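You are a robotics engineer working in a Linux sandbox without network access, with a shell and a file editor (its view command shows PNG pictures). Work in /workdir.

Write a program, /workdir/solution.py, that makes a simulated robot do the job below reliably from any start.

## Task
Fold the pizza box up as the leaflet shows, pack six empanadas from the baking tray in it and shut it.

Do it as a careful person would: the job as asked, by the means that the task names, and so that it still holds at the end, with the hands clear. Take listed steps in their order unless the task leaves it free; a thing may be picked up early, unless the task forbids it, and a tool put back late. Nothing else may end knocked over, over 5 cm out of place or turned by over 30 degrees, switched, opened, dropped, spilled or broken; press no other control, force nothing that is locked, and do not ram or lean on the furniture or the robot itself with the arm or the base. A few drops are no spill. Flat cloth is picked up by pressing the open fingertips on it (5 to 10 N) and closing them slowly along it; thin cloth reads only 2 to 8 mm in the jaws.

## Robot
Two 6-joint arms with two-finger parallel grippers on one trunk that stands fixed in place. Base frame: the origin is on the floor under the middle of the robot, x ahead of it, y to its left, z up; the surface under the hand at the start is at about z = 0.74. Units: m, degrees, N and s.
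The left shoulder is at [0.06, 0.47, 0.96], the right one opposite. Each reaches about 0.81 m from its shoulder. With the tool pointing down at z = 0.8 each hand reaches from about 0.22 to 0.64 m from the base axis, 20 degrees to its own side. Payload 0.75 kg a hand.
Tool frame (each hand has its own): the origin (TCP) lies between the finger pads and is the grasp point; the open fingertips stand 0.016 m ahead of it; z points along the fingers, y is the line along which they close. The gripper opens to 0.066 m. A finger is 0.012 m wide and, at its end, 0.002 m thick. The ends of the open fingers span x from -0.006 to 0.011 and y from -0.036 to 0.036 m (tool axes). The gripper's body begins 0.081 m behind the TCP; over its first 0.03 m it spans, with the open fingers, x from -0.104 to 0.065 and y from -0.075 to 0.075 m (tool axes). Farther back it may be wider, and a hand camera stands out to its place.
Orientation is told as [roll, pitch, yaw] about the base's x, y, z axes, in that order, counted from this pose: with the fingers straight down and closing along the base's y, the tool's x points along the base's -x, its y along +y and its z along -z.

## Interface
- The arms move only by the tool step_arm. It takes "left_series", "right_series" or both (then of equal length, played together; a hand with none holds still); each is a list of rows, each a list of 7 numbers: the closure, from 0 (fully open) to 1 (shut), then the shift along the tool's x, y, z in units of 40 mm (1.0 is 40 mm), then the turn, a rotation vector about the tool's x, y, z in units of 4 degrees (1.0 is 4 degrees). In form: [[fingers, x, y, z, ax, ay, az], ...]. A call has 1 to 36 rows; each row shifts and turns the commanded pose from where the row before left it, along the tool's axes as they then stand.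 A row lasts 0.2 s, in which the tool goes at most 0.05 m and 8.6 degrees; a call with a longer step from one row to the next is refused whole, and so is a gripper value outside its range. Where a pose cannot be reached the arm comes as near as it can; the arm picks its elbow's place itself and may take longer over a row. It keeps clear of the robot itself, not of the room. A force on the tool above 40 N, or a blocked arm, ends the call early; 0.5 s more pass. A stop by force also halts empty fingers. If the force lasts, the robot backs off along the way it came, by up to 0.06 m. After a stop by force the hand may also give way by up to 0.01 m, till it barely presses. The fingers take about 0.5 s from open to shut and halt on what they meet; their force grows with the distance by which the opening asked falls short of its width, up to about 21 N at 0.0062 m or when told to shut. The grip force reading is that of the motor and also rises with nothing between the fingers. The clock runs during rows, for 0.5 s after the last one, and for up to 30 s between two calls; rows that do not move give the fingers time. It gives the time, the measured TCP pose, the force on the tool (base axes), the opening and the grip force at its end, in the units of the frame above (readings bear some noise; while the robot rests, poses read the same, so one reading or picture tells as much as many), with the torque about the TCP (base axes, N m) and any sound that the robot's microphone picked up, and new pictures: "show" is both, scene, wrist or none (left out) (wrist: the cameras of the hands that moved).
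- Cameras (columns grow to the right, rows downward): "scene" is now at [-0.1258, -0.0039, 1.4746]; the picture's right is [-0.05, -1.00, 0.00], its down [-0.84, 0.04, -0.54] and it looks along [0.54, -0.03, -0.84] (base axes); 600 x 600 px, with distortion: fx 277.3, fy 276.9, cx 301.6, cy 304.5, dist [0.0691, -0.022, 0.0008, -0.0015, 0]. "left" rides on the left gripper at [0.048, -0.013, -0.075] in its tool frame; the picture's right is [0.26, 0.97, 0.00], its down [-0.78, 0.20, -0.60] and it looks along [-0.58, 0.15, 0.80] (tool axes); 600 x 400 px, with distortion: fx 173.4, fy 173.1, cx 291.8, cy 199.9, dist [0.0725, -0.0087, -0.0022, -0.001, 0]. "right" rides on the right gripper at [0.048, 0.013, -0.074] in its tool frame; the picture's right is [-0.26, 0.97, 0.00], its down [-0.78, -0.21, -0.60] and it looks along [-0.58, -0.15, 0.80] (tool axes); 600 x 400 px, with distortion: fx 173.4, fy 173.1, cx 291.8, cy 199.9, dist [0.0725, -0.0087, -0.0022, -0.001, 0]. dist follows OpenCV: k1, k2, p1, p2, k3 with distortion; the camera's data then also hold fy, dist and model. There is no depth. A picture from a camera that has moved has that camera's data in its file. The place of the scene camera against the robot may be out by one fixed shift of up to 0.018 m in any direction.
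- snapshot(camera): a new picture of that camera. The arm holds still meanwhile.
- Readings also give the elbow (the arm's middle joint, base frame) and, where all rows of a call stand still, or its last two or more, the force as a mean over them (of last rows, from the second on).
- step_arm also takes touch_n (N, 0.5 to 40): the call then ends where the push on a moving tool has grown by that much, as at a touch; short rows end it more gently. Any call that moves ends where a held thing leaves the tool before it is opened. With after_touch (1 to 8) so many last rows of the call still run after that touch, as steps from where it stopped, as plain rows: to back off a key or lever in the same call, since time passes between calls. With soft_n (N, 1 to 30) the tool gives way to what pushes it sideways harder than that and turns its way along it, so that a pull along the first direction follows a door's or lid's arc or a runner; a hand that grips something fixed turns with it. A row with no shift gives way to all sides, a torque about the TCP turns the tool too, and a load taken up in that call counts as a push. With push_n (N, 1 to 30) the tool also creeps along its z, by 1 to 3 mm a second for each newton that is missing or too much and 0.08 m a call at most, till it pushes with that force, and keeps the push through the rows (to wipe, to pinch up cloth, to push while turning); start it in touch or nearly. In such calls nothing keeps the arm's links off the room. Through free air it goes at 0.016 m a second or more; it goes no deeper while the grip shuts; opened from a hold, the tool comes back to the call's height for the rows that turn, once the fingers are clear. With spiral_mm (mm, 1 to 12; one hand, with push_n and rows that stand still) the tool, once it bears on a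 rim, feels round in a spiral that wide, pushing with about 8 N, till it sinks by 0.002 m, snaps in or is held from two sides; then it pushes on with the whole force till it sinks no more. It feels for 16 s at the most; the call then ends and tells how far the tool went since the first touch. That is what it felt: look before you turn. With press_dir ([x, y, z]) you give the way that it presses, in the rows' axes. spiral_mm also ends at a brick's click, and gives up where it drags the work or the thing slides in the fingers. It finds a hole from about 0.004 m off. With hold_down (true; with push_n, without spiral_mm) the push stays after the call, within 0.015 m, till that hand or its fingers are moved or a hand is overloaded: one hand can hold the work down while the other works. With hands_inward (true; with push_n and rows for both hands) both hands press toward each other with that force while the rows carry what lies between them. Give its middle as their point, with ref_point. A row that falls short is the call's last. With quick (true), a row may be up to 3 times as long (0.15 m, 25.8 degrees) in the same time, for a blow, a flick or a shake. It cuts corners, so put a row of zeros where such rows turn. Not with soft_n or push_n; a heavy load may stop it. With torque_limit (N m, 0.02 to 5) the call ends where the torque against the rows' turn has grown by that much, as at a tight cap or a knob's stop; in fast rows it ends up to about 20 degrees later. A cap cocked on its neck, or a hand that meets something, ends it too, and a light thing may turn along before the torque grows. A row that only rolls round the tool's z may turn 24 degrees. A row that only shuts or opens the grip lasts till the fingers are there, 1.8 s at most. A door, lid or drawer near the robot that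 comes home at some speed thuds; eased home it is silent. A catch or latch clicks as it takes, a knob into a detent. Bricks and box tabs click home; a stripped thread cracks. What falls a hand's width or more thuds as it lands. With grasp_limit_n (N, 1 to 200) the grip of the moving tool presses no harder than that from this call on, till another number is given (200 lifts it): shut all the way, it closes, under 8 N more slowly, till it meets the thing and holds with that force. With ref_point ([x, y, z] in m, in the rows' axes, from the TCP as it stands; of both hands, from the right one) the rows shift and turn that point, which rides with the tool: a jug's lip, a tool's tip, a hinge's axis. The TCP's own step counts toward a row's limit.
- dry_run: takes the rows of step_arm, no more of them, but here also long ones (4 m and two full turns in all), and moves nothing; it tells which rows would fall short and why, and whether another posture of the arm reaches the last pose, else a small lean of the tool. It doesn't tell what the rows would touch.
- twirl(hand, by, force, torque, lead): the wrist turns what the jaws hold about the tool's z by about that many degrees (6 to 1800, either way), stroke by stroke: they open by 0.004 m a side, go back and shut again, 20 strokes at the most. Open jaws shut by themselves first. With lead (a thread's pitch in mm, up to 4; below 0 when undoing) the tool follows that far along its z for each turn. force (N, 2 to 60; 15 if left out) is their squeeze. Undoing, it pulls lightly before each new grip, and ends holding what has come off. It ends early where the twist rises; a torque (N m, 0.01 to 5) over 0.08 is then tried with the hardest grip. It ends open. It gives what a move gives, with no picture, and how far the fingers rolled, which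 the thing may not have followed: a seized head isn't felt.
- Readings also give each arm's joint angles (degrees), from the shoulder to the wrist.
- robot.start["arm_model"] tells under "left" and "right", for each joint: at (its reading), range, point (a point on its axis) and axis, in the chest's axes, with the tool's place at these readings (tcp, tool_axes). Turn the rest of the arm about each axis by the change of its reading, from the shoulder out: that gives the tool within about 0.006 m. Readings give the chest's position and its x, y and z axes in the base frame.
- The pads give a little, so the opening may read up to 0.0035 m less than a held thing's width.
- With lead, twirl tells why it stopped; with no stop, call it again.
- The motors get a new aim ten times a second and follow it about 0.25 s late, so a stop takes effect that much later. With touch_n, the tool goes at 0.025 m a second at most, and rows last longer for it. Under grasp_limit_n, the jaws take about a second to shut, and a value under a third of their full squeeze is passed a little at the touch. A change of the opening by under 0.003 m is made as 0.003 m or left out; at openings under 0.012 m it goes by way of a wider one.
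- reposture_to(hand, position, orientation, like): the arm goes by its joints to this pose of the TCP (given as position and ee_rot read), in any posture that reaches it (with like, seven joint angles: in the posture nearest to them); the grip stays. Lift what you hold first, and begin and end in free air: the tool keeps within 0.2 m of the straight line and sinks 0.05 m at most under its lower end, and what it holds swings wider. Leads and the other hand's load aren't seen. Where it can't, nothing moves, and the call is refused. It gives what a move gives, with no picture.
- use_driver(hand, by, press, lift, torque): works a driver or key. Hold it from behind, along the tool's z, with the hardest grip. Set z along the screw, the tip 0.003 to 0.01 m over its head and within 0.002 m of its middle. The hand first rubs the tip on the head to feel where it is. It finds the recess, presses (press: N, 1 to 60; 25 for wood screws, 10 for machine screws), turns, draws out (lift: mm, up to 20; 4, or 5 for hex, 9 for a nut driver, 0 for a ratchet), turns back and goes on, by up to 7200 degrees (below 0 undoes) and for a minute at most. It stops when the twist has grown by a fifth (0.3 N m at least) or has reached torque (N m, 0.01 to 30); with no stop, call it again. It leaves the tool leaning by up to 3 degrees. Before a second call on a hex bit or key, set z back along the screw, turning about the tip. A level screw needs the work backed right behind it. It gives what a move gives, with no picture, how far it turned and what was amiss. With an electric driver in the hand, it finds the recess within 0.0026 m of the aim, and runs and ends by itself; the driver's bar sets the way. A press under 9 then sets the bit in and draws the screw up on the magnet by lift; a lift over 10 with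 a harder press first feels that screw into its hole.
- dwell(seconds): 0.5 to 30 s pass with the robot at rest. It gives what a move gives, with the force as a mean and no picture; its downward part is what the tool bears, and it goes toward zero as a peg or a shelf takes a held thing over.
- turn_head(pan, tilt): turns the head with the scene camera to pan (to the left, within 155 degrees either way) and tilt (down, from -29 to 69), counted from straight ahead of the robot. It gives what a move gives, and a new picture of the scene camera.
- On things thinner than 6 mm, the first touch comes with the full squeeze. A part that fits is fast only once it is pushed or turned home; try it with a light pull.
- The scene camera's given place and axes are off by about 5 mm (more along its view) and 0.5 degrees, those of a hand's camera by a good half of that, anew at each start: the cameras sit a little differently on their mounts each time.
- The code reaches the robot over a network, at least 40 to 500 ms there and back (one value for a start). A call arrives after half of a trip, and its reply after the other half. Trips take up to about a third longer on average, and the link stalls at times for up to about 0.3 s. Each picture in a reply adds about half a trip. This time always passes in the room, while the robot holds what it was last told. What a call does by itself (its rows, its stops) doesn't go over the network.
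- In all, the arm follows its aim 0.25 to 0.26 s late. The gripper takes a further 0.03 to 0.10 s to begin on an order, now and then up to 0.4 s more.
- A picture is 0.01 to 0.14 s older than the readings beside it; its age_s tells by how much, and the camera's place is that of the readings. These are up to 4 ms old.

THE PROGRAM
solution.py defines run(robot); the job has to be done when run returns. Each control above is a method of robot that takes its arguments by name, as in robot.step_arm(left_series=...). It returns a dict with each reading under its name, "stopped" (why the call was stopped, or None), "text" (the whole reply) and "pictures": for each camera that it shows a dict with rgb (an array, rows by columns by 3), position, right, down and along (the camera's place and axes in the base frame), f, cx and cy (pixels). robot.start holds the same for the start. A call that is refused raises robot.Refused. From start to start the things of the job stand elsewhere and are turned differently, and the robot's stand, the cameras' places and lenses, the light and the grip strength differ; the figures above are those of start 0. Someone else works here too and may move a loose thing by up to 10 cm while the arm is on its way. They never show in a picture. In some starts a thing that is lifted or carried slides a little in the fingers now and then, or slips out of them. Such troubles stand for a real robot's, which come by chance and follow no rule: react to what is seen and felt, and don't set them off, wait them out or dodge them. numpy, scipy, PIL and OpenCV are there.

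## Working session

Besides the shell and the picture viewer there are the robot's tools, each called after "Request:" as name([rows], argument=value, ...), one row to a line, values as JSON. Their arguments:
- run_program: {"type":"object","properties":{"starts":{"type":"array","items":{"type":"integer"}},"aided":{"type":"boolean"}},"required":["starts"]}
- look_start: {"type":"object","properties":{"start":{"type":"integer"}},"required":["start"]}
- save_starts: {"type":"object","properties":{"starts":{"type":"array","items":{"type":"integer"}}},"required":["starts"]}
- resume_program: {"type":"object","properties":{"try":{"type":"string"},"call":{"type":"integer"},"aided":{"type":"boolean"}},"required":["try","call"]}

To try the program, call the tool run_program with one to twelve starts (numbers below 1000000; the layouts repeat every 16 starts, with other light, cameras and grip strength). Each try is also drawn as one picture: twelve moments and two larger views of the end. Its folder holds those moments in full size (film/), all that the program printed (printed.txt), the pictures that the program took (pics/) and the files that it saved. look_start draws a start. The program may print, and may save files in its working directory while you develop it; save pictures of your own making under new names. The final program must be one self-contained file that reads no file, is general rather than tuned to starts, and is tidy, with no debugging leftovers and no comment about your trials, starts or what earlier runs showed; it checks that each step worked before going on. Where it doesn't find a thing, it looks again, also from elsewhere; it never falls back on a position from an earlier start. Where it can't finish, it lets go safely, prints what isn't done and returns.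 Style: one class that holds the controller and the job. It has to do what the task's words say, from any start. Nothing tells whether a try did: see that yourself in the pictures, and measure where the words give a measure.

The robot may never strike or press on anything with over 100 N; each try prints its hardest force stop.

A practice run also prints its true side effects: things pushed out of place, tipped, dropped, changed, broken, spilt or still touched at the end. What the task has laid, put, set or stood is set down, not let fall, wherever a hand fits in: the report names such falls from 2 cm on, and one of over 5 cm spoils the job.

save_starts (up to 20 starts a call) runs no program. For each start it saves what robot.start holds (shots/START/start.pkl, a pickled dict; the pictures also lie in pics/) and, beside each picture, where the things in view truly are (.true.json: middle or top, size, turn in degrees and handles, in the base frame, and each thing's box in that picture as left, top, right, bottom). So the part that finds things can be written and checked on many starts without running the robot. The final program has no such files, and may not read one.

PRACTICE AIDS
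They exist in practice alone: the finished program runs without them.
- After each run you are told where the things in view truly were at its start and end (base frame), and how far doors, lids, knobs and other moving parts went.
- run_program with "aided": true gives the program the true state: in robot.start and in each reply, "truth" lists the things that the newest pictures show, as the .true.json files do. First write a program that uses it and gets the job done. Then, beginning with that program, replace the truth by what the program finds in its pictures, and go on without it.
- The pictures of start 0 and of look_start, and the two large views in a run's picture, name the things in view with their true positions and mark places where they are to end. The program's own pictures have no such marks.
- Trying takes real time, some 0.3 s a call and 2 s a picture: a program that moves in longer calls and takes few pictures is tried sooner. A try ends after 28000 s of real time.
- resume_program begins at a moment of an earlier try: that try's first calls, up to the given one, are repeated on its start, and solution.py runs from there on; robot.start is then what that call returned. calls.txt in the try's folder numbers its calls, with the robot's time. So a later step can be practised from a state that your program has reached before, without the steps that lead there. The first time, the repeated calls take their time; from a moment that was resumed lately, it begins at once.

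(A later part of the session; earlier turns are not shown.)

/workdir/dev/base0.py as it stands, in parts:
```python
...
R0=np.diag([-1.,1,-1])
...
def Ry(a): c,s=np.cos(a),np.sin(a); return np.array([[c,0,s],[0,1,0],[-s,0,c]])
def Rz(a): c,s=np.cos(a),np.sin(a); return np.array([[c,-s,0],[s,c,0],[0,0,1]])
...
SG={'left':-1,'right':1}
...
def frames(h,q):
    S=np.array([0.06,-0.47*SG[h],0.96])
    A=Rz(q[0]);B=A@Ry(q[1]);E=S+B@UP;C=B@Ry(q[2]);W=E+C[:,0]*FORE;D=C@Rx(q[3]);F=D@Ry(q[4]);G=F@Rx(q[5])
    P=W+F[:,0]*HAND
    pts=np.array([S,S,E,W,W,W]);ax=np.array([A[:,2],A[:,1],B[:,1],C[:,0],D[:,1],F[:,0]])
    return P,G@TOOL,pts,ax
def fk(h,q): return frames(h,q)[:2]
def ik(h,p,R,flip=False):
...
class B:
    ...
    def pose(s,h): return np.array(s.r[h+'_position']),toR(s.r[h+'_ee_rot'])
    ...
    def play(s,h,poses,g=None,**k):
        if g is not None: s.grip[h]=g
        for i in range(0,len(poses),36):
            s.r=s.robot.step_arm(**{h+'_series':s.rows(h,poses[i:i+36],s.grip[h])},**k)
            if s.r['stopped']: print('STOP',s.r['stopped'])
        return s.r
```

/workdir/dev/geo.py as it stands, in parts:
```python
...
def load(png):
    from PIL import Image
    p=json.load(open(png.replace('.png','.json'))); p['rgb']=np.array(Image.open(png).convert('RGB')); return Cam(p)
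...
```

```bash
cd /workdir/dev; python3 -c "import matplotlib; print(matplotlib.__version__)"; python3 -c "import mujoco" ; cat > fitsag2.py <<'E'
import pickle,numpy as np
from kin import *
np.set_printoptions(precision=2,suppress=True,linewidth=160)
D=pickle.load(open(f'../runs/005_start0/cal.pkl','rb'))['data']
d=[x for x in D if x['h']=='right']
for x in d[:36]:
    print(np.degrees(x['q']-x['qs'][-1]),np.degrees(x['qs'][-1]-x['qs'][-2]),len(x['qs'])-1,np.degrees(x['q'][1:3]))
E
python3 fitsag2.py
```

```text
[-0.14  0.63  0.78  0.39 -0.38  0.15] [-1.37  2.69 -0.38 -5.05  0.6  -0.95] 6 [30.9  3.4]
[ 0.22  2.01 -0.12 -0.05 -0.4  -0.4 ] [-0.96 -1.28  3.3   0.55  1.72  3.75] 1 [31.   5.8]
[-0.41  1.83 -0.27  0.4  -0.09 -0.57] [ 1.41 -0.21  1.32 -3.19 -0.44  2.47] 2 [30.3  8.3]
[ 0.25  0.48 -0.19 -0.81  0.3   0.51] [-0.96  1.52  0.26  8.62 -0.04 -6.75] 10 [28.8  8.5]
[ 0.29  1.14 -0.1  -0.5  -0.01  0.42] [-3.05 -0.55  6.01  4.18 -4.29 -5.41] 1 [28.9 14.6]
[-0.19  0.46  0.61 -0.56  0.32 -0.65] [ 2.19  2.27 -0.52  4.47 -2.13  3.87] 1 [30.5 14.8]
[ 0.27  1.1  -0.58  0.03  0.29 -0.48] [-4.21 -1.14  0.94 -2.98  1.31  4.57] 9 [12.4 38.4]
[ 0.32  1.29  0.07 -0.38  0.68  0.14] [-0.15 -0.38 -0.65  1.01 -1.4   2.27] 1 [12.2 38.4]
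[-0.25  1.22 -0.41 -0.3   0.08  0.09] [ 0.47 -1.13  2.78  1.82  2.   -1.24] 1 [11.  40.7]
[-0.2   0.31  0.99 -0.07  0.09  0.14] [ 2.28  1.45 -2.34 -0.19 -0.85 -4.28] 12 [19.1 26.7]
[ 0.21  0.39 -0.31 -0.4   0.06  0.45] [-2.42  0.12  1.11  0.53  4.03 -1.82] 1 [19.3 26.5]
[-0.16  0.09  1.23 -0.07 -0.58 -0.35] [ 0.42  3.1  -4.51 -1.31  4.51  0.44] 2 [25.1 19.2]
[ 0.13  0.42  1.13  0.42 -0.5  -0.5 ] [-2.04  1.87 -3.29 -3.68  3.09  4.67] 9 [29.3  4.6]
[-0.31  0.84  1.27  0.05 -0.53  0.17] [ 1.04 -0.32 -3.14  3.17  5.14 -5.87] 1 [29.4  1.6]
[-0.02  1.63  0.91 -0.16  0.31 -0.44] [ 1.71 -0.79 -1.64  1.81 -2.04  2.71] 1 [29.4 -0.4]
[0.07 0.53 1.   0.65 0.24 0.04] [ 1.78  5.2  -9.15 -2.41  1.98 -6.28] 13 [ 65.5 -59.3]
[ 0.09  1.71  0.91  0.34 -0.67  0.57] [ 1.69 -2.68  7.19 -1.49  1.51 -0.63] 1 [ 64.  -52.2]
[ 0.16  1.77  0.56  0.47 -0.22 -0.28] [-0.04 -1.68  6.33 -1.6  -3.38  5.39] 2 [ 59.7 -38. ]
[ 0.24  1.71 -0.34  0.04  0.34 -0.36] [-3.75 -2.61  3.37  3.76 -3.09 -0.21] 11 [20.7 17.2]
[-0.17  0.96  0.86  0.48 -0.08  0.27] [ 0.98  0.37 -2.51 -2.15  2.67 -1.01] 2 [20.6 13.4]
[-0.02  1.45 -0.11  0.6   0.09 -0.43] [ 2.95 -0.59  4.77 -4.92 -4.37  4.  ] 1 [20.5 17.2]
[-0.36  1.36 -0.15 -0.05 -0.09 -0.83] [ 2.29 -1.24  2.39  2.49  0.77  2.61] 6 [11.4 33.1]
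[ 0.1   1.43 -0.06 -0.25 -0.17  0.33] [-2.37 -1.57  7.01  2.89 -8.03 -6.76] 1 [ 9.9 40.2]
[-0.47  0.08  0.87  0.33 -0.71 -0.82] [ 2.01  1.45 -0.46 -4.93  0.35  8.22] 2 [11.2 40.4]
[ 0.28  0.33  1.19 -0.36 -0.11  0.55] [ -0.64   2.3   -4.44   6.04   0.77 -11.67] 14 [29.2  1.4]
[ 0.17  0.2   1.48  0.13 -0.35  0.01] [-0.39  3.83 -5.49  5.02  5.84 -8.26] 1 [32.9 -3.8]
[-0.07  1.79  0.35  0.14 -0.56 -0.49] [ 0.46 -1.11  1.87 -3.63  1.89  5.36] 2 [32.1 -1. ]
[ 0.2   0.21  1.29 -0.05 -0.35 -0.54] [-2.34  2.49 -3.27  1.88  5.24  2.38] 7 [ 43.4 -19.8]
[-0.19  0.2   1.44 -0.07 -0.26  0.11] [ 0.39  3.61 -6.85  3.33  6.71 -2.65] 1 [ 47.  -26.5]
[ 0.3   1.11 -0.27 -0.05  0.46 -0.03] [ -1.99   8.2  -15.7    0.18  10.99   5.74] 1 [ 56.1 -43.9]
[-0.34  1.56  0.23  0.25 -0.26 -0.83] [ 0.56 -1.05  1.68 -0.31 -0.27  7.31] 18 [24.3 12.1]
[ 0.2   0.08  1.3  -0.21 -0.14  0.04] [-2.24  2.97 -2.27  5.86 -1.71 -1.37] 1 [25.8 10.9]
[ 0.15  1.25  0.29  0.05 -0.54  0.05] [-1.34 -2.3   1.69  0.35  3.2  -1.75] 2 [22.3 13.4]
[ 0.14  1.24  0.35  0.71 -0.54  0.03] [-0.94 -3.07  2.84 -4.93 -0.47 -0.88] 5 [ 7.1 26.8]
[ 0.23  1.06  0.24  0.14 -0.25  0.01] [-2.29 -1.52  2.82  0.76 -0.59 -4.77] 1 [ 5.4 29.5]
[-0.29  0.29  1.23  0.6  -0.4  -0.62] [ 2.12  0.67 -2.69 -2.46 -0.84  7.43] 1 [ 5.3 27.8]Traceback (most recent call last):
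  File "<string>", line 1, in <module>
    import matplotlib; print(matplotlib.__version__)
    ^^^^^^^^^^^^^^^^^
ModuleNotFoundError: No module named 'matplotlib'
```

```bash
python3 -c "import mujoco; print(mujoco.__version__)"; pip list 2>/dev/null | head -40; which gcc g++ cc
```

```text
3.10.0which: no gcc in (/usr/local/sbin:/usr/local/bin:/usr/sbin:/usr/bin:/sbin:/bin)
which: no g++ in (/usr/local/sbin:/usr/local/bin:/usr/sbin:/usr/bin:/sbin:/bin)
which: no cc in (/usr/local/sbin:/usr/local/bin:/usr/sbin:/usr/bin:/sbin:/bin)
```

```bash
python3 -c "
import importlib.metadata as m
print(sorted(d.metadata['Name']+' '+d.version for d in m.distributions()))"
```

```text
['PyOpenGL 3.1.10', 'absl-py 2.2.2', 'etils 1.12.0', 'fsspec 2024.12.0', 'glfw 2.10.0', 'importlib_resources 6.4.4', 'mujoco 3.10.0', 'numpy 2.3.5', 'opencv-python-headless 4.12.0.88', 'pillow 12.3.0', 'scipy 1.16.1', 'typing_extensions 4.15.0', 'zipp 3.21.0']
```

```bash
cd /workdir/dev; cat >> base0.py <<'E'
FRIC=np.radians([0.23,0.72,0.52,0.24,0.2,0.36])
def sag(h,q):
    P,R,pts,ax=frames(h,q)
    lw=np.cross(pts[3]-pts,[0,0,-1.]);lp=np.cross(P-pts,[0,0,-1.])
    lw=(lw*ax).sum(1);lp=(lp*ax).sum(1)
    return np.radians([0,1.6*lw[1]+0.6*lp[1],0.9*lw[2]+0.9*lp[2],2.5*lp[3],2.0*lp[4],0])
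def unit(v): v=np.array(v,float); return v/np.linalg.norm(v)
def rot(axis,deg): return Rot.from_rotvec(unit(axis)*np.radians(deg)).as_matrix()
def tool(z,x):
    z=unit(z); x=np.array(x,float); x=unit(x-z*(x@z)); return np.c_[x,np.cross(z,x),z]
def interp(a,b,step=0.025,turn=6):
    p0,Ra=a;p,R=b; rv=Rot.from_matrix(Ra.T@R).as_rotvec()
    n=int(max(1,np.ceil(np.linalg.norm(p-p0)/step),np.ceil(np.degrees(np.linalg.norm(rv))/turn)))
    return [(p0+(p-p0)*t,Ra@Rot.from_rotvec(rv*t).as_matrix()) for t in np.arange(1,n+1)/n]
class C(B):
    def __init__(s,robot):
        B.__init__(s,robot); s.des={h:s.pose(h) for h in SG}; s.dirn={h:np.zeros(6) for h in SG}; s.bias={h:np.zeros(6) for h in SG}; s.seen={}
    def repo(s,h,p,R):
        B.repo(s,h,p,R); s.des[h]=s.pose(h)
        q=ik(h,*s.des[h]); s.dirn[h]=np.clip((ik(h,*s.cmd[h])+sag(h,q)-q)/FRIC,-1,1); s.bias[h][:]=0
    def ff(s,h,poses):
        out=[]; q0=ik(h,*s.des[h])
        for P in poses:
            q=ik(h,*P)
            if q is None: raise Exception('unreachable %s %s'%(h,P[0]))
            s.dirn[h]=np.clip(s.dirn[h]+(q-q0)/np.radians(0.25),-1,1); q0=q
            out.append(fk(h,q-sag(h,q)+FRIC*s.dirn[h]+s.bias[h]))
        s.des[h]=poses[-1]
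        res=[];a=s.cmd[h]
        for P in out: res+=interp(a,P,0.048,8.4); a=P
        return res
    def path(s,h,way,g=None,step=0.025,turn=6,**k):
        poses=[];a=s.des[h]
        for w in way: poses+=interp(a,w,step,turn); a=w
        return s.play(h,s.ff(h,poses),g,**k)
    def settle(s,h,tol=0.0012,n=4):
        for i in range(n):
            e=ik(h,*s.des[h])-ik(h,*s.pose(h))
            if np.linalg.norm(s.des[h][0]-s.pose(h)[0])<tol: break
            m=np.abs(e)>np.radians([0.08,0.08,0.1,0.2,0.2,0.4])
            s.bias[h]+=np.where(m,e*0.9,0)
            s.dirn[h]=np.where(m,np.sign(e),s.dirn[h])
            s.play(h,s.ff(h,[s.des[h]]))
        return i
    def tip(s,h,t): p,R=s.pose(h); return p+R@t
    def show(s,tag,h,t,cam=None):
        for c in cam or []:
            r=s.robot.snapshot(camera=c)
            for x in r.get('truth',[]): s.seen[x['name']]=x
        a={k[10:].replace('right ','r').replace('left ','l'):round(v['now']) for k,v in s.seen.items() if abs(v.get('now',0))>0.6} if cam else ''
        bx=s.seen.get('pizza box',{}) if cam else {}
        print(tag,h[0],'tip',(s.tip(h,t)*1000).round(1),'des',((s.des[h][0]+s.des[h][1]@t)*1000).round(1),'F',s.r[h+'_wrist_force'],a,bx.get('centre',''),bx.get('yaw',''),bx.get('tilt',''),[l for l in s.r['text'].split('\n') if 'ound' in l or 'hear' in l])
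def at(P,R,t): return (np.array(P,float)-R@t,R)
TIP=np.array([0.0025,0,0.016]); TP=np.array([0.0025,0.033,0.016]); TM=np.array([0.0025,-0.033,0.016])
E
cat base0.py > ../solution.py; cat >> ../solution.py <<'E'
def run(robot):
    b=C(robot)
    RL=tool([0.3,-0.5,-0.8],[-0.5,0.8,0]); 
    b.repo('right',[0.33,-0.25,0.93],Rz(np.pi/2)@R0)
    b.repo('left',[0.38,0.05,0.9],RL)
    b.path('left',[at([0.41,-0.02,0.765],RL,TIP)],g=1); print(b.settle('left')); b.show('hover','left',TIP)
    for z in (0.755,0.75,0.745,0.74,0.735,0.73):
        b.path('left',[at([0.41,-0.02,z],RL,TIP)],step=0.005); b.show('dn','left',TIP)
    h='right'
    R=Ry(np.radians(-12))@Rz(np.pi/2)@R0
    b.path(h,[at([0.258,-0.16,0.80],R,TP),at([0.258,-0.16,0.765],R,TP)],g=0); print(b.settle(h)); b.show('hover',h,TP,['right'])
    for z in (0.755,0.75,0.745,0.74,0.736):
        b.path(h,[at([0.258,-0.16,z],R,TP)],step=0.005); b.show('dn',h,TP)
    for x in (0.264,0.27,0.275,0.28):
        b.path(h,[at([x,-0.16,0.737],R,TP)],step=0.005); b.show('in',h,TP,['right'])
    for a in (5,12,20,35,50,70,90,110,125):
        a_=np.radians(a); r=0.044 if a<20 else 0.035
        R=Ry(np.radians(-12+a*0.15))@Rz(np.pi/2)@R0
        b.path(h,[at([0.3235-r*np.cos(a_),-0.16,0.7415+r*np.sin(a_)],R,TP)],step=0.005); b.show('arc%d'%a,h,TP,['right'])
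    b.path(h,[at([0.29,-0.16,0.79],R,TP),at([0.29,-0.16,0.84],R,TP)]); b.show('off',h,TP,['right','scene'])
    b.robot.dwell(seconds=10); b.show('off',h,TP,['right'])
E
```

```text
(no output)
```

Request:
run_program(starts=[0], aided=true)

```text
start 0: the program ran to its end; ended at 72 s after 53 calls; force stops 1, the hardest at 40 N; side effects: pizza box is still touched; picture: runs/006_start0/film.png
truly, at the start (base frame, m): pizza box middle [0.43, -0.1, 0.741], turned -180.0 degrees; empanada middle [0.49, 0.329, 0.757], turned -161.0 degrees; pizza box inside top [0.43, -0.102, 0.743], turned -180.0 degrees; empanada middle [0.427, 0.233, 0.757], turned 10.0 degrees; empanada middle [0.407, 0.307, 0.757], turned 21.0 degrees; empanada middle [0.51, 0.255, 0.757], turned 18.0 degrees; empanada middle [0.593, 0.277, 0.757], turned -168.0 degrees; empanada middle [0.574, 0.351, 0.757], turned 8.0 degrees; pizza box right side middle [0.299, -0.1, 0.741], turned to 0.0 degrees (shut 90.0, open 0.0); baking tray middle [0.5, 0.292, 0.746], turned -75.0 degrees; pizza box right front ear middle [0.299, 0.037, 0.741], turned to -0.0 degrees (shut 90.0, open 0.0); pizza box front wall middle [0.43, 0.036, 0.741], turned to -0.0 degrees (shut 90.0, open 0.0); pizza box wall top middle [0.43, 0.064, 0.741], turned to 0.0 degrees (shut 90.0, open 0.0); pizza box inner wall middle [0.43, 0.091, 0.741], turned to 0.0 degrees (shut 90.0, open 0.0); pizza box right back ear middle [0.299, -0.236, 0.741], turned to 0.0 degrees (shut 90.0, open 0.0); pizza box back wall middle [0.43, -0.237, 0.741], turned to -0.0 degrees (shut 90.0, open 0.0)
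truly, at the end (base frame, m): pizza box middle [0.433, -0.104, 0.741], turned 180.0 degrees; empanada middle [0.49, 0.329, 0.757], turned -161.0 degrees; pizza box inside top [0.433, -0.106, 0.743], turned 180.0 degrees; empanada middle [0.427, 0.233, 0.757], turned 10.0 degrees; empanada middle [0.407, 0.307, 0.757], turned 21.0 degrees; empanada middle [0.51, 0.255, 0.757], turned 18.0 degrees; empanada middle [0.593, 0.277, 0.757], turned -168.0 degrees; empanada middle [0.574, 0.351, 0.757], turned 8.0 degrees; pizza box front wall middle [0.434, 0.032, 0.742], turned to 0.0 degrees (shut 90.0, open 0.0); pizza box wall top middle [0.434, 0.06, 0.742], turned to -0.0 degrees (shut 90.0, open 0.0); pizza box inner wall middle [0.434, 0.087, 0.742], turned to -0.0 degrees (shut 90.0, open 0.0); pizza box right front ear middle [0.303, 0.034, 0.742], turned to -0.0 degrees (shut 90.0, open 0.0); pizza box right side middle [0.302, -0.104, 0.742], turned to 0.0 degrees (shut 90.0, open 0.0); pizza box right back ear middle [0.302, -0.239, 0.742], turned to 0.0 degrees (shut 90.0, open 0.0); pizza box left front ear middle [0.565, 0.032, 0.742], turned to -0.0 degrees (shut 90.0, open 0.0); pizza box left side middle [0.564, -0.105, 0.742], turned to 0.0 degrees (shut 90.0, open 0.0)
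truly, parts that move: pizza box right side turns from 90 (shut) to 0 (open) degrees: 0 at the start, 0 to 0 on the way, 0 at the end; pizza box right front ear turns from 90 (shut) to 0 (open) degrees: -0 at the start, -0 to -0 on the way, -0 at the end; pizza box front wall turns from 90 (shut) to 0 (open) degrees: -0 at the start, -0 to -0 on the way, 0 at the end; pizza box wall top turns from 90 (shut) to 0 (open) degrees: 0 at the start, 0 to 0 on the way, -0 at the end; pizza box inner wall turns from 90 (shut) to 0 (open) degrees: 0 at the start, 0 to 0 on the way, -0 at the end; pizza box right back ear turns from 90 (shut) to 0 (open) degrees: 0 at the start, 0 to 0 on the way, 0 at the end; pizza box back wall turns from 90 (shut) to 0 (open) degrees: -0 at the start, -0 to -0 on the way, -0 at the end; pizza box right lid wing turns from 90 (shut) to 0 (open) degrees: 0 at the start, 0 to 0 on the way, 0 at the end
des [410. -20. 730.] F [-8.0, 7.2, 10.4]     []
3
hover r tip [ 257.4 -160.6  765.1] des [ 258. -160.  765.] F [5.2, 8.1, -4.2] {} [0.433, -0.104, 0.741] 180.0 0 []
dn r tip [ 256.7 -163.1  752.5] des [ 258. -160.  755.] F [0.1, 0.0, 3.9]     []
dn r tip [ 256.9 -163.2  748. ] des [ 258. -160.  750.] F [0.8, 2.2, 3.8]     []
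dn r tip [ 257.1 -162.7  743. ] des [ 258. -160.  745.] F [0.8, 1.5, 4.4]     []
dn r tip [ 257.2 -162.8  742.1] des [ 258. -160.  740.] F [-2.4, -2.4, 16.9]     []
dn r tip [ 257.2 -162.8  742.1] des [ 258. -160.  736.] F [-4.3, -4.6, 24.4]     []
in r tip [ 257.  -162.9  742.2] des [ 264. -160.  737.] F [-16.8, -17.4, 27.5] {} [0.433, -0.104, 0.741] 180.0 0 []
STOP stopped in row 2 (right hand): the force on the tool passed its limit at 40 N (the readings are from after the stop); the commanded pose is now the measured one
in r tip [ 256.8 -162.9  742.5] des [ 270. -160.  737.] F [-1.9, -2.9, 4.3] {} [0.433, -0.104, 0.741] 180.0 0 []
in r tip [ 259.6 -162.1  742.9] des [ 275. -160.  737.] F [-4.9, -7.1, 2.7] {} [0.433, -0.104, 0.741] 180.0 0 []
in r tip [ 264.2 -162.6  743.1] des [ 280. -160.  737.] F [-5.2, -6.6, 3.1] {} [0.433, -0.104, 0.741] 180.0 0 []
arc5 r tip [ 264.7 -161.5  753.7] des [ 279.7 -160.   745.3] F [-1.5, -0.8, -6.1] {} [0.433, -0.104, 0.741] 180.0 0 []
arc12 r tip [ 265.8 -161.5  758.3] des [ 280.5 -160.   750.6] F [-2.2, -1.3, -6.0] {} [0.433, -0.104, 0.741] 180.0 0 []
arc20 r tip [ 274.7 -162.   760. ] des [ 290.6 -160.   753.5] F [-5.7, -6.5, 1.7] {} [0.433, -0.104, 0.741] 180.0 0 []
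arc35 r tip [ 279.2 -162.2  766.2] des [ 294.8 -160.   761.6] F [-3.1, -3.7, -1.8] {} [0.433, -0.104, 0.741] 180.0 0 []
arc50 r tip [ 285.6 -160.7  774. ] des [ 301.  -160.   768.3] F [-6.6, -6.2, 1.3] {} [0.433, -0.104, 0.741] 180.0 0 []
arc70 r tip [ 296.2 -159.9  780.6] des [ 311.5 -160.   774.4] F [-7.1, -6.5, 2.8] {} [0.433, -0.104, 0.741] 180.0 0 []
arc90 r tip [ 308.4 -159.   783.1] des [ 323.5 -160.   776.5] F [-6.8, -6.4, 1.6] {} [0.433, -0.104, 0.741] 180.0 0 []
arc110 r tip [ 320.8 -160.1  780.8] des [ 335.5 -160.   774.4] F [-7.8, -7.0, 2.1] {} [0.433, -0.104, 0.741] 180.0 0 []
arc125 r tip [ 327.2 -160.   777.7] des [ 343.6 -160.   770.2] F [-9.9, -7.2, 2.8] {} [0.433, -0.104, 0.741] 180.0 0 []
off r tip [ 276.7 -160.3  846.9] des [ 290. -160.  840.] F [0.0, -1.3, -5.3] {} [0.433, -0.104, 0.741] 180.0 0 []
off r tip [ 276.7 -160.3  846.9] des [ 290. -160.  840.] F [0.0, -1.3, -5.3] {} [0.433, -0.104, 0.741] 180.0 0 []
```

```bash
cd /workdir; head -9 runs/006_start0/printed.txt; cat > dev/mont.py <<'E'
import sys,glob
from PIL import Image,ImageDraw
# usage: mont.py rundir cam idxs [crop l,t,r,b] [scale] [cols]
d,cam=sys.argv[1:3]
fs=sorted(glob.glob(f'/workdir/runs/{d}/pics/*{cam}.png'))
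idx=eval('list(range(len(fs)))['+sys.argv[3]+']') if ':' in sys.argv[3] else [int(x) for x in sys.argv[3].split(',')]
crop=eval(sys.argv[4]) if len(sys.argv)>4 and sys.argv[4]!='-' else None
sc=float(sys.argv[5]) if len(sys.argv)>5 else 1
cols=int(sys.argv[6]) if len(sys.argv)>6 else 3
ims=[]
for i in idx:
    im=Image.open(fs[i])
    if 'scene' not in fs[i]: im=im.rotate(180)
    if crop: im=im.crop(crop)
    im=im.resize((int(im.width*sc),int(im.height*sc)),Image.LANCZOS)
    ImageDraw.Draw(im).text((3,3),f'{i} '+fs[i].split('/')[-1][:-4],fill=(255,0,0)); ims.append(im)
w,h=max(i.width for i in ims),max(i.height for i in ims)
W=Image.new('RGB',(w*min(cols,len(ims)),h*((len(ims)+cols-1)//cols)))
for k,im in enumerate(ims): W.paste(im,((k%cols)*w,(k//cols)*h))
W.save('/workdir/pics/a.png'); print(len(fs),W.size)
E
python3 dev/mont.py 006_start0 right 1,2,5,8 - 1 2
```

```text
2
hover l tip [409.7 -20.3 765.8] des [410. -20. 765.] F [7.1, -10.0, -5.9]     []
dn l tip [409.4 -19.4 756. ] des [410. -20. 755.] F [-5.7, 4.2, 4.6]     []
dn l tip [411.2 -20.3 753.5] des [410. -20. 750.] F [-1.9, 4.6, 3.7]     []
dn l tip [411.  -19.7 747.4] des [410. -20. 745.] F [-7.5, 5.7, 5.6]     []
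dn l tip [411.6 -20.9 744.7] des [410. -20. 740.] F [-7.1, 6.2, 5.3]     []
dn l tip [412.7 -22.5 742. ] des [410. -20. 735.] F [-7.3, 6.8, 6.4]     []
dn l tip [415.3 -25.4 741.9] des [410. -20. 730.] F [-8.0, 7.2, 10.4]     []
3
17 (1200, 800)
```

View /workdir/pics/a.png

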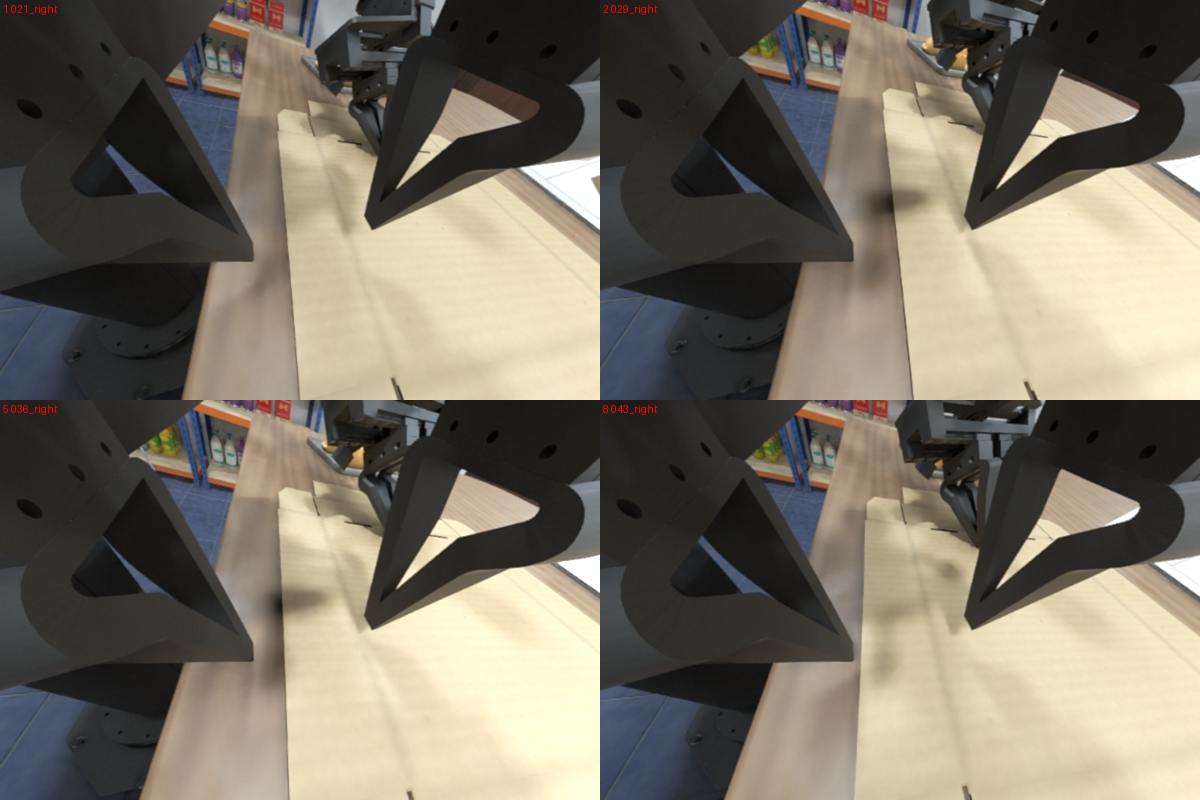

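```bash
cd /workdir/dev; cat > fitsag3.py <<'E'
import pickle,numpy as np
from kin import *
np.set_printoptions(precision=3,suppress=True,linewidth=160)
for st in (0,12,3):
  D=pickle.load(open(f'../runs/005_start{st}/cal.pkl','rb'))['data']
  for h in SG:
    d=[x for x in D if x['h']==h]
    err=np.degrees(np.array([x['q']-x['qs'][-1] for x in d]))
    T=[];G=[]
    for x in d:
        P,R,pts,ax=frames(h,x['q'])
        T.append((np.cross(P-pts,x['F'])*ax).sum(1)+ax@x['T'])
        G.append([(np.cross(pt-pts,[0,0,-1.])*ax).sum(1)*(np.arange(6)<u) for pt,u in ((pts[2],2),(pts[3],3),(P,6))])
    T=np.array(T);G=np.array(G)
    out=[]
    for j in range(6):
        A=np.c_[T[:,j],G[:,:,j]];A=A[:,np.abs(A).max(0)>1e-6]
        c=np.linalg.lstsq(A,err[:,j],rcond=None)[0]
        out.append(f'j{j} {err[:,j].std():.2f}->{np.std(err[:,j]-A@c):.2f} {c}')
    print(st,h,' | '.join(out))
E
python3 fitsag3.py
```

```text
0 left j0 0.25->0.24 [0.046] | j1 0.90->0.89 [ -0.12  -30.891  18.978  -1.721] | j2 0.87->0.59 [ 0.184 -2.597  5.131] | j3 0.39->0.34 [-0.266  3.409] | j4 0.47->0.43 [-0.073 -3.637] | j5 0.53->0.33 [3.58]
0 right j0 0.24->0.23 [0.061] | j1 0.67->0.64 [-0.251 -8.637  9.567 -3.789] | j2 0.79->0.47 [0.189 1.924 0.712] | j3 0.35->0.28 [0.116 3.847] | j4 0.43->0.42 [-0.057  2.383] | j5 0.42->0.27 [3.193]
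12 left j0 0.31->0.29 [0.111] | j1 0.86->0.85 [ -0.04  -14.987   4.252   4.775] | j2 0.64->0.33 [ 0.187 -1.012  2.17 ] | j3 0.41->0.30 [-0.254  4.592] | j4 0.38->0.32 [-0.054  3.596] | j5 0.42->0.29 [3.432]
12 right j0 0.30->0.30 [0.096] | j1 0.77->0.71 [-0.091 -5.071 10.216 -5.853] | j2 0.74->0.39 [0.188 0.817 1.4  ] | j3 0.47->0.34 [-0.273  5.949] | j4 0.35->0.33 [-0.077  2.699] | j5 0.56->0.37 [3.526]
3 left j0 0.26->0.25 [0.05] | j1 0.70->0.72 [ 0.057 -2.911  1.876  1.969] | j2 0.59->0.38 [0.14  0.874 0.997] | j3 0.44->0.38 [-0.252  3.038] | j4 0.35->0.34 [-0.011  1.254] | j5 0.57->0.40 [4.539]
3 right j0 0.32->0.32 [0.055] | j1 0.75->0.74 [ 0.103 -1.419  2.879 -0.118] | j2 0.74->0.55 [ 0.174  3.855 -2.373] | j3 0.54->0.48 [-0.127  4.726] | j4 0.48->0.43 [-0.035  3.825] | j5 0.56->0.49 [2.779]
```

```bash
cd /workdir/dev; cat > fitsag3.py <<'E'
import pickle,numpy as np
from kin import *
np.set_printoptions(precision=2,suppress=True,linewidth=160)
for st in (0,12):
  D=pickle.load(open(f'../runs/005_start{st}/cal.pkl','rb'))['data']
  for h in ('right',):
    d=[x for x in D if x['h']==h]
    err=np.degrees(np.array([x['q']-x['qs'][-1] for x in d]))
    T=[];G=[]
    for x in d:
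        P,R,pts,ax=frames(h,x['q'])
        T.append(np.r_[(np.cross(P-pts,x['F'])*ax).sum(1),ax@x['T']])
    T=np.array(T)
    print(T.std(0))
    print(np.corrcoef(err.T,T.T)[:6,6:])
E
python3 fitsag3.py
```

```text
[0.86 1.   3.08 0.22 2.25 0.   0.1  0.1  0.1  0.08 0.1  0.1 ]
[[ 0.23  0.02 -0.02  0.14  0.02  0.19 -0.28  0.02  0.02  0.07  0.02  0.25]
 [ 0.14 -0.3  -0.81 -0.02 -0.82 -0.36  0.2   0.28  0.28 -0.03  0.28 -0.22]
 [ 0.03  0.59  0.77 -0.17  0.69  0.29 -0.13 -0.26 -0.26  0.03 -0.24  0.18]
 [-0.09  0.2  -0.01  0.02 -0.06 -0.14 -0.08  0.    0.    0.42  0.03  0.02]
 [-0.04 -0.33 -0.34  0.05 -0.26 -0.19  0.12  0.4   0.4  -0.07  0.46 -0.11]
 [ 0.15 -0.04  0.06  0.34  0.06  0.02 -0.7  -0.08 -0.08  0.44 -0.11  0.76]]
[0.81 0.89 3.   0.27 2.21 0.   0.11 0.1  0.1  0.08 0.11 0.12]
[[ 0.25 -0.24  0.01  0.37  0.02  0.09 -0.37 -0.06 -0.06 -0.07 -0.06  0.4 ]
 [ 0.02 -0.15 -0.79  0.12 -0.85 -0.05 -0.05  0.18  0.18  0.04  0.23  0.03]
 [-0.06  0.59  0.82 -0.14  0.77  0.02  0.23 -0.07 -0.07 -0.02 -0.02 -0.19]
 [-0.22  0.25  0.06 -0.15  0.03 -0.12  0.31 -0.07 -0.07  0.36  0.07 -0.31]
 [ 0.09 -0.36 -0.31  0.15 -0.29 -0.08 -0.18  0.51  0.51 -0.06  0.54  0.18]
 [ 0.32 -0.23 -0.1   0.2  -0.09  0.06 -0.74 -0.02 -0.02  0.18 -0.1   0.75]]
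```

```bash
cd /workdir/dev; python3 - <<'E'
s=open('base0.py').read()
s=s.replace("""            if s.r['stopped']: print('STOP',s.r['stopped'])
""","""            s.extra=[l for l in s.r['text'].split('\\n') if not l.startswith(('time','left_','right_','chest','head','left joints','right joints'))]
            if s.extra: print('  >>',s.extra)
            if s.r['stopped']:
                s.cmd[h]=s.pose(h)
                if hasattr(s,'des'): s.des[h]=s.pose(h); s.bias[h][:]=0
                break
""")
open('base0.py','w').write(s)
E
cat base0.py > ../solution.py; cat >> ../solution.py <<'E'
def run(robot):
    b=C(robot)
    RL=tool([0.3,-0.5,-0.8],[-0.5,0.8,0]); 
    b.repo('right',[0.33,-0.25,0.93],Rz(np.pi/2)@R0)
    b.repo('left',[0.38,0.05,0.9],RL)
    b.path('left',[at([0.41,-0.02,0.755],RL,TIP)],g=1); print(b.settle('left')); b.show('hover','left',TIP)
    b.play('left',[b.cmd['left']]*12,push_n=8,hold_down=True,press_dir=list(RL.T@[0,0,-1])); b.show('hold','left',TIP)
    h='right'
    R=Ry(np.radians(-12))@Rz(np.pi/2)@R0
    b.path(h,[at([0.262,-0.16,0.80],R,TP),at([0.262,-0.16,0.76],R,TP)],g=0); print(b.settle(h)); b.show('hover',h,TP,['right'])
    b.path(h,[at([0.262,-0.16,0.75],R,TP)],step=0.005); b.show('dn',h,TP)
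    b.path(h,[at([0.262,-0.16,0.73],R,TP)],step=0.003,touch_n=4); b.show('touch',h,TP)
    z=b.tip(h,TP)[2]
    for x in (0.268,0.274,0.279,0.284):
        b.path(h,[at([x,-0.16,z-0.0005],R,TP)],step=0.003); b.show('in',h,TP,['right'])
    for a in (5,12,20,35,50,70,90,110,125):
        a_=np.radians(a); r=0.04 if a<20 else 0.035
        R=Ry(np.radians(-12+a*0.15))@Rz(np.pi/2)@R0
        b.path(h,[at([0.3235-r*np.cos(a_),-0.16,0.7415+r*np.sin(a_)],R,TP)],step=0.005); b.show('arc%d'%a,h,TP,['right'])
    b.path(h,[at([0.29,-0.16,0.79],R,TP),at([0.29,-0.16,0.84],R,TP)]); b.show('off',h,TP,['right','scene'])
    b.robot.dwell(seconds=10); b.show('off',h,TP,['right'])
E
```

```text
(no output)
```

Request:
run_program(starts=[0], aided=true)

```text
start 0: the program ran to its end; ended at 61 s after 42 calls; force stops 0; side effects: pizza box is still touched; picture: runs/007_start0/film.png
truly, at the start (base frame, m): pizza box middle [0.43, -0.1, 0.741], turned -180.0 degrees; empanada middle [0.49, 0.329, 0.757], turned -161.0 degrees; pizza box inside top [0.43, -0.102, 0.743], turned -180.0 degrees; empanada middle [0.427, 0.233, 0.757], turned 10.0 degrees; empanada middle [0.407, 0.307, 0.757], turned 21.0 degrees; empanada middle [0.51, 0.255, 0.757], turned 18.0 degrees; empanada middle [0.593, 0.277, 0.757], turned -168.0 degrees; empanada middle [0.574, 0.351, 0.757], turned 8.0 degrees; pizza box right side middle [0.299, -0.1, 0.741], turned to 0.0 degrees (shut 90.0, open 0.0); baking tray middle [0.5, 0.292, 0.746], turned -75.0 degrees; pizza box right front ear middle [0.299, 0.037, 0.741], turned to -0.0 degrees (shut 90.0, open 0.0); pizza box front wall middle [0.43, 0.036, 0.741], turned to -0.0 degrees (shut 90.0, open 0.0); pizza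 box wall top middle [0.43, 0.064, 0.741], turned to 0.0 degrees (shut 90.0, open 0.0); pizza box inner wall middle [0.43, 0.091, 0.741], turned to 0.0 degrees (shut 90.0, open 0.0); pizza box right back ear middle [0.299, -0.236, 0.741], turned to 0.0 degrees (shut 90.0, open 0.0); pizza box back wall middle [0.43, -0.237, 0.741], turned to -0.0 degrees (shut 90.0, open 0.0)
truly, at the end (base frame, m): pizza box middle [0.442, -0.104, 0.741], turned 179.0 degrees; empanada middle [0.49, 0.329, 0.757], turned -161.0 degrees; pizza box inside top [0.442, -0.106, 0.743], turned 179.0 degrees; empanada middle [0.427, 0.233, 0.757], turned 10.0 degrees; empanada middle [0.407, 0.307, 0.757], turned 21.0 degrees; empanada middle [0.51, 0.255, 0.757], turned 18.0 degrees; empanada middle [0.593, 0.277, 0.757], turned -168.0 degrees; empanada middle [0.574, 0.351, 0.757], turned 8.0 degrees; pizza box front wall middle [0.445, 0.032, 0.742], turned to 0.0 degrees (shut 90.0, open 0.0); pizza box wall top middle [0.445, 0.06, 0.742], turned to -0.0 degrees (shut 90.0, open 0.0); pizza box right front ear middle [0.314, 0.036, 0.742], turned to 0.0 degrees (shut 90.0, open 0.0); pizza box inner wall middle [0.446, 0.087, 0.742], turned to -0.0 degrees (shut 90.0, open 0.0); pizza box right side middle [0.311, -0.102, 0.742], turned to 0.1 degrees (shut 90.0, open 0.0); pizza box right back ear middle [0.309, -0.238, 0.742], turned to 0.1 degrees (shut 90.0, open 0.0); pizza box left front ear middle [0.576, 0.031, 0.742], turned to 0.0 degrees (shut 90.0, open 0.0); pizza box left side middle [0.574, -0.106, 0.742], turned to 0.1 degrees (shut 90.0, open 0.0)
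truly, parts that move: pizza box right side turns from 90 (shut) to 0 (open) degrees: 0 at the start, 0 to 0.1 on the way, 0.1 at the end; pizza box right front ear turns from 90 (shut) to 0 (open) degrees: -0 at the start, -0 to -0 on the way, 0 at the end; pizza box front wall turns from 90 (shut) to 0 (open) degrees: -0 at the start, -0 to -0 on the way, 0 at the end; pizza box wall top turns from 90 (shut) to 0 (open) degrees: 0 at the start, 0 to 0 on the way, -0 at the end; pizza box inner wall turns from 90 (shut) to 0 (open) degrees: 0 at the start, 0 to 0 on the way, -0 at the end; pizza box right back ear turns from 90 (shut) to 0 (open) degrees: 0 at the start, 0 to 0.1 on the way, 0.1 at the end; pizza box back wall turns from 90 (shut) to 0 (open) degrees: -0 at the start, -0 to -0 on the way, 0 at the end; pizza box right lid wing turns from 90 (shut) to 0 (open) degrees: 0 at the start, 0 to 0 on the way, 0 at the end
2
hover l tip [410.6 -19.8 755.8] des [410. -20. 755.] F [0.6, 0.4, -6.8]     []
hold l tip [416.8 -28.4 741.7] des [410. -20. 755.] F [-4.9, 5.6, 7.6]     []
1
hover r tip [ 262.7 -159.5  759.6] des [ 262. -160.  760.] F [-3.3, -8.1, 1.5] {} [0.433, -0.105, 0.741] 180.0 0 []
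dn r tip [ 262.8 -156.2  750.1] des [ 262. -160.  750.] F [-1.3, -2.3, 4.1]     []
  >> ["stopped in row 5 (right hand): the force on the tool changed by as much as was asked; the commanded pose now lies on the row's line, as far along as the tool got"]
touch r tip [ 262.8 -155.8  742.1] des [ 262.8 -155.8  742.1] F [1.6, 2.1, -0.5]     []
in r tip [ 269.5 -156.7  743.3] des [ 268.  -160.   741.6] F [-4.0, -5.5, 0.7] {} [0.434, -0.106, 0.741] 180.0 0 []
in r tip [ 275.5 -156.   745.8] des [ 274.  -160.   741.6] F [-4.4, -6.1, 2.8] {} [0.434, -0.106, 0.741] 180.0 0 []
in r tip [ 279.4 -156.8  745.6] des [ 279.  -160.   741.6] F [-5.1, -6.7, 2.5] {} [0.434, -0.106, 0.741] 180.0 0 []
in r tip [ 284.4 -157.1  746. ] des [ 284.  -160.   741.6] F [-7.0, -6.1, 2.8] {} [0.434, -0.107, 0.741] 180.0 0 []
arc5 r tip [ 283.3 -156.8  748.3] des [ 283.7 -160.   745. ] F [-1.3, -0.9, -6.9] {} [0.434, -0.107, 0.741] 180.0 0 []
arc12 r tip [ 285.2 -154.6  755.7] des [ 284.4 -160.   749.8] F [-0.5, 0.3, -5.4] {} [0.434, -0.107, 0.741] 180.0 0 []
arc20 r tip [ 292.3 -155.2  760.5] des [ 290.6 -160.   753.5] F [-4.9, -4.7, -0.3] {} [0.434, -0.107, 0.741] 180.0 0 []
arc35 r tip [ 296.1 -156.1  767.1] des [ 294.8 -160.   761.6] F [-2.4, -1.1, -4.4] {} [0.434, -0.107, 0.741] 180.0 0 []
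arc50 r tip [ 302.1 -156.5  773.7] des [ 301.  -160.   768.3] F [-6.1, -6.4, 2.1] {} [0.434, -0.107, 0.741] 180.0 0 []
arc70 r tip [ 310.9 -155.4  778.7] des [ 311.5 -160.   774.4] F [-7.1, -7.1, 2.4] {} [0.434, -0.107, 0.741] 180.0 0 []
arc90 r tip [ 323.9 -155.6  780.9] des [ 323.5 -160.   776.5] F [-7.3, -7.3, 1.9] {} [0.434, -0.107, 0.741] 180.0 0 []
arc110 r tip [ 332.  -155.2  780.8] des [ 335.5 -160.   774.4] F [-13.6, -10.2, 4.1] {} [0.436, -0.107, 0.741] 180.0 0 []
arc125 r tip [ 337.1 -152.1  778.1] des [ 343.6 -160.   770.2] F [-16.1, -11.7, 6.5] {} [0.442, -0.104, 0.741] 179.0 0 []
off r tip [ 290.8 -157.1  844.1] des [ 290. -160.  840.] F [-0.1, -0.7, -5.0] {} [0.442, -0.104, 0.741] 179.0 0 []
off r tip [ 290.8 -157.1  844.1] des [ 290. -160.  840.] F [-0.1, -0.7, -5.0] {} [0.442, -0.104, 0.741] 179.0 0 []
```

```bash
cd /workdir/dev; cat base0.py > ../solution.py; cat >> ../solution.py <<'E'
def run(robot):
    b=B(robot); data=[]
    for p,R in (([0.3,0.2,0.85],R0),([0.5,0.15,0.85],Ry(-0.5)@R0),([0.35,0.45,0.85],Rz(1.)@R0)):
        M=np.diag([1,-1,1.])
        b.repo('left',p,R); b.repo('right',M@p,M@R@M)
        q0={h:ik(h,*b.cmd[h]) for h in SG}
        for sgn in (np.array([1,1,-1,1,1,1]),):
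          for a in list(np.arange(0.5,3.1,0.5))+list(np.arange(2.5,-3.1,-0.5))+list(np.arange(-2.5,0.1,0.5)):
            rows={h+'_series':b.rows(h,[fk(h,q0[h]+np.radians(a)*sgn)],0) for h in SG}
            b.r=robot.step_arm(**rows)
            for h in SG: data.append(dict(h=h,a=a,qc=ik(h,*b.cmd[h]),q=b.q(h),qp=ik(h,*b.pose(h)),F=b.r[h+'_wrist_force'],T=b.r[h+'_torque']))
    pickle.dump(data,open('hyst.pkl','wb'))
    print(robot.dry_run(right_series=[[0,0,0,1,0,0,0]])['text'][:300])
E
```

```text
(no output)
```

Request:
run_program(starts=[0])

```text
start 0: the program ran to its end; ended at 93 s after 79 calls; force stops 0; side effects: none; picture: runs/008_start0/film.png
truly, at the start (base frame, m): pizza box middle [0.43, -0.1, 0.741], turned -180.0 degrees; empanada middle [0.49, 0.329, 0.757], turned -161.0 degrees; pizza box inside top [0.43, -0.102, 0.743], turned -180.0 degrees; empanada middle [0.427, 0.233, 0.757], turned 10.0 degrees; empanada middle [0.407, 0.307, 0.757], turned 21.0 degrees; empanada middle [0.51, 0.255, 0.757], turned 18.0 degrees; empanada middle [0.593, 0.277, 0.757], turned -168.0 degrees; empanada middle [0.574, 0.351, 0.757], turned 8.0 degrees; pizza box right side middle [0.299, -0.1, 0.741], turned to 0.0 degrees (shut 90.0, open 0.0); baking tray middle [0.5, 0.292, 0.746], turned -75.0 degrees; pizza box right front ear middle [0.299, 0.037, 0.741], turned to -0.0 degrees (shut 90.0, open 0.0); pizza box front wall middle [0.43, 0.036, 0.741], turned to -0.0 degrees (shut 90.0, open 0.0); pizza box wall top middle [0.43, 0.064, 0.741], turned to 0.0 degrees (shut 90.0, open 0.0); pizza box inner wall middle [0.43, 0.091, 0.741], turned to 0.0 degrees (shut 90.0, open 0.0); pizza box right back ear middle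 [0.299, -0.236, 0.741], turned to 0.0 degrees (shut 90.0, open 0.0); pizza box back wall middle [0.43, -0.237, 0.741], turned to -0.0 degrees (shut 90.0, open 0.0)
truly, at the end (base frame, m): pizza box middle [0.43, -0.1, 0.741], turned -180.0 degrees; empanada middle [0.49, 0.329, 0.757], turned -161.0 degrees; pizza box inside top [0.43, -0.102, 0.743], turned -180.0 degrees; empanada middle [0.427, 0.233, 0.757], turned 10.0 degrees; empanada middle [0.407, 0.307, 0.757], turned 21.0 degrees; empanada middle [0.51, 0.255, 0.757], turned 18.0 degrees; empanada middle [0.593, 0.277, 0.757], turned -168.0 degrees; empanada middle [0.574, 0.351, 0.757], turned 8.0 degrees; pizza box right lid wing middle [0.309, -0.371, 0.741], turned to 0.0 degrees (shut 90.0, open 0.0); pizza box lid flap middle [0.43, -0.494, 0.741], turned to 0.0 degrees (shut 90.0, open 0.0); pizza box lid middle [0.43, -0.368, 0.741], turned to 0.0 degrees (shut 90.0, open 0.0); baking tray middle [0.5, 0.292, 0.746], turned -75.0 degrees; pizza box right back ear middle [0.299, -0.236, 0.741], turned to 0.0 degrees (shut 90.0, open 0.0); pizza box left lid wing middle [0.551, -0.371, 0.741], turned to 0.0 degrees (shut 90.0, open 0.0); pizza box back wall middle [0.43, -0.237, 0.741], turned to -0.0 degrees (shut 90.0, open 0.0); pizza box left back ear middle [0.561, -0.236, 0.741], turned to 0.0 degrees (shut 90.0, open 0.0)
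truly, parts that move: pizza box right side turns from 90 (shut) to 0 (open) degrees: 0 at the start, 0 to 0 on the way, 0 at the end; pizza box right front ear turns from 90 (shut) to 0 (open) degrees: -0 at the start, -0 to -0 on the way, -0 at the end; pizza box front wall turns from 90 (shut) to 0 (open) degrees: -0 at the start, -0 to -0 on the way, -0 at the end; pizza box wall top turns from 90 (shut) to 0 (open) degrees: 0 at the start, 0 to 0 on the way, 0 at the end; pizza box inner wall turns from 90 (shut) to 0 (open) degrees: 0 at the start, 0 to 0 on the way, 0 at the end; pizza box right back ear turns from 90 (shut) to 0 (open) degrees: 0 at the start, 0 to 0 on the way, 0 at the end; pizza box back wall turns from 90 (shut) to 0 (open) degrees: -0 at the start, -0 to -0 on the way, -0 at the end; pizza box left front ear turns from 90 (shut) to 0 (open) degrees: -0 at the start, -0 to -0 on the way, -0 at the end
every row is in reach
```

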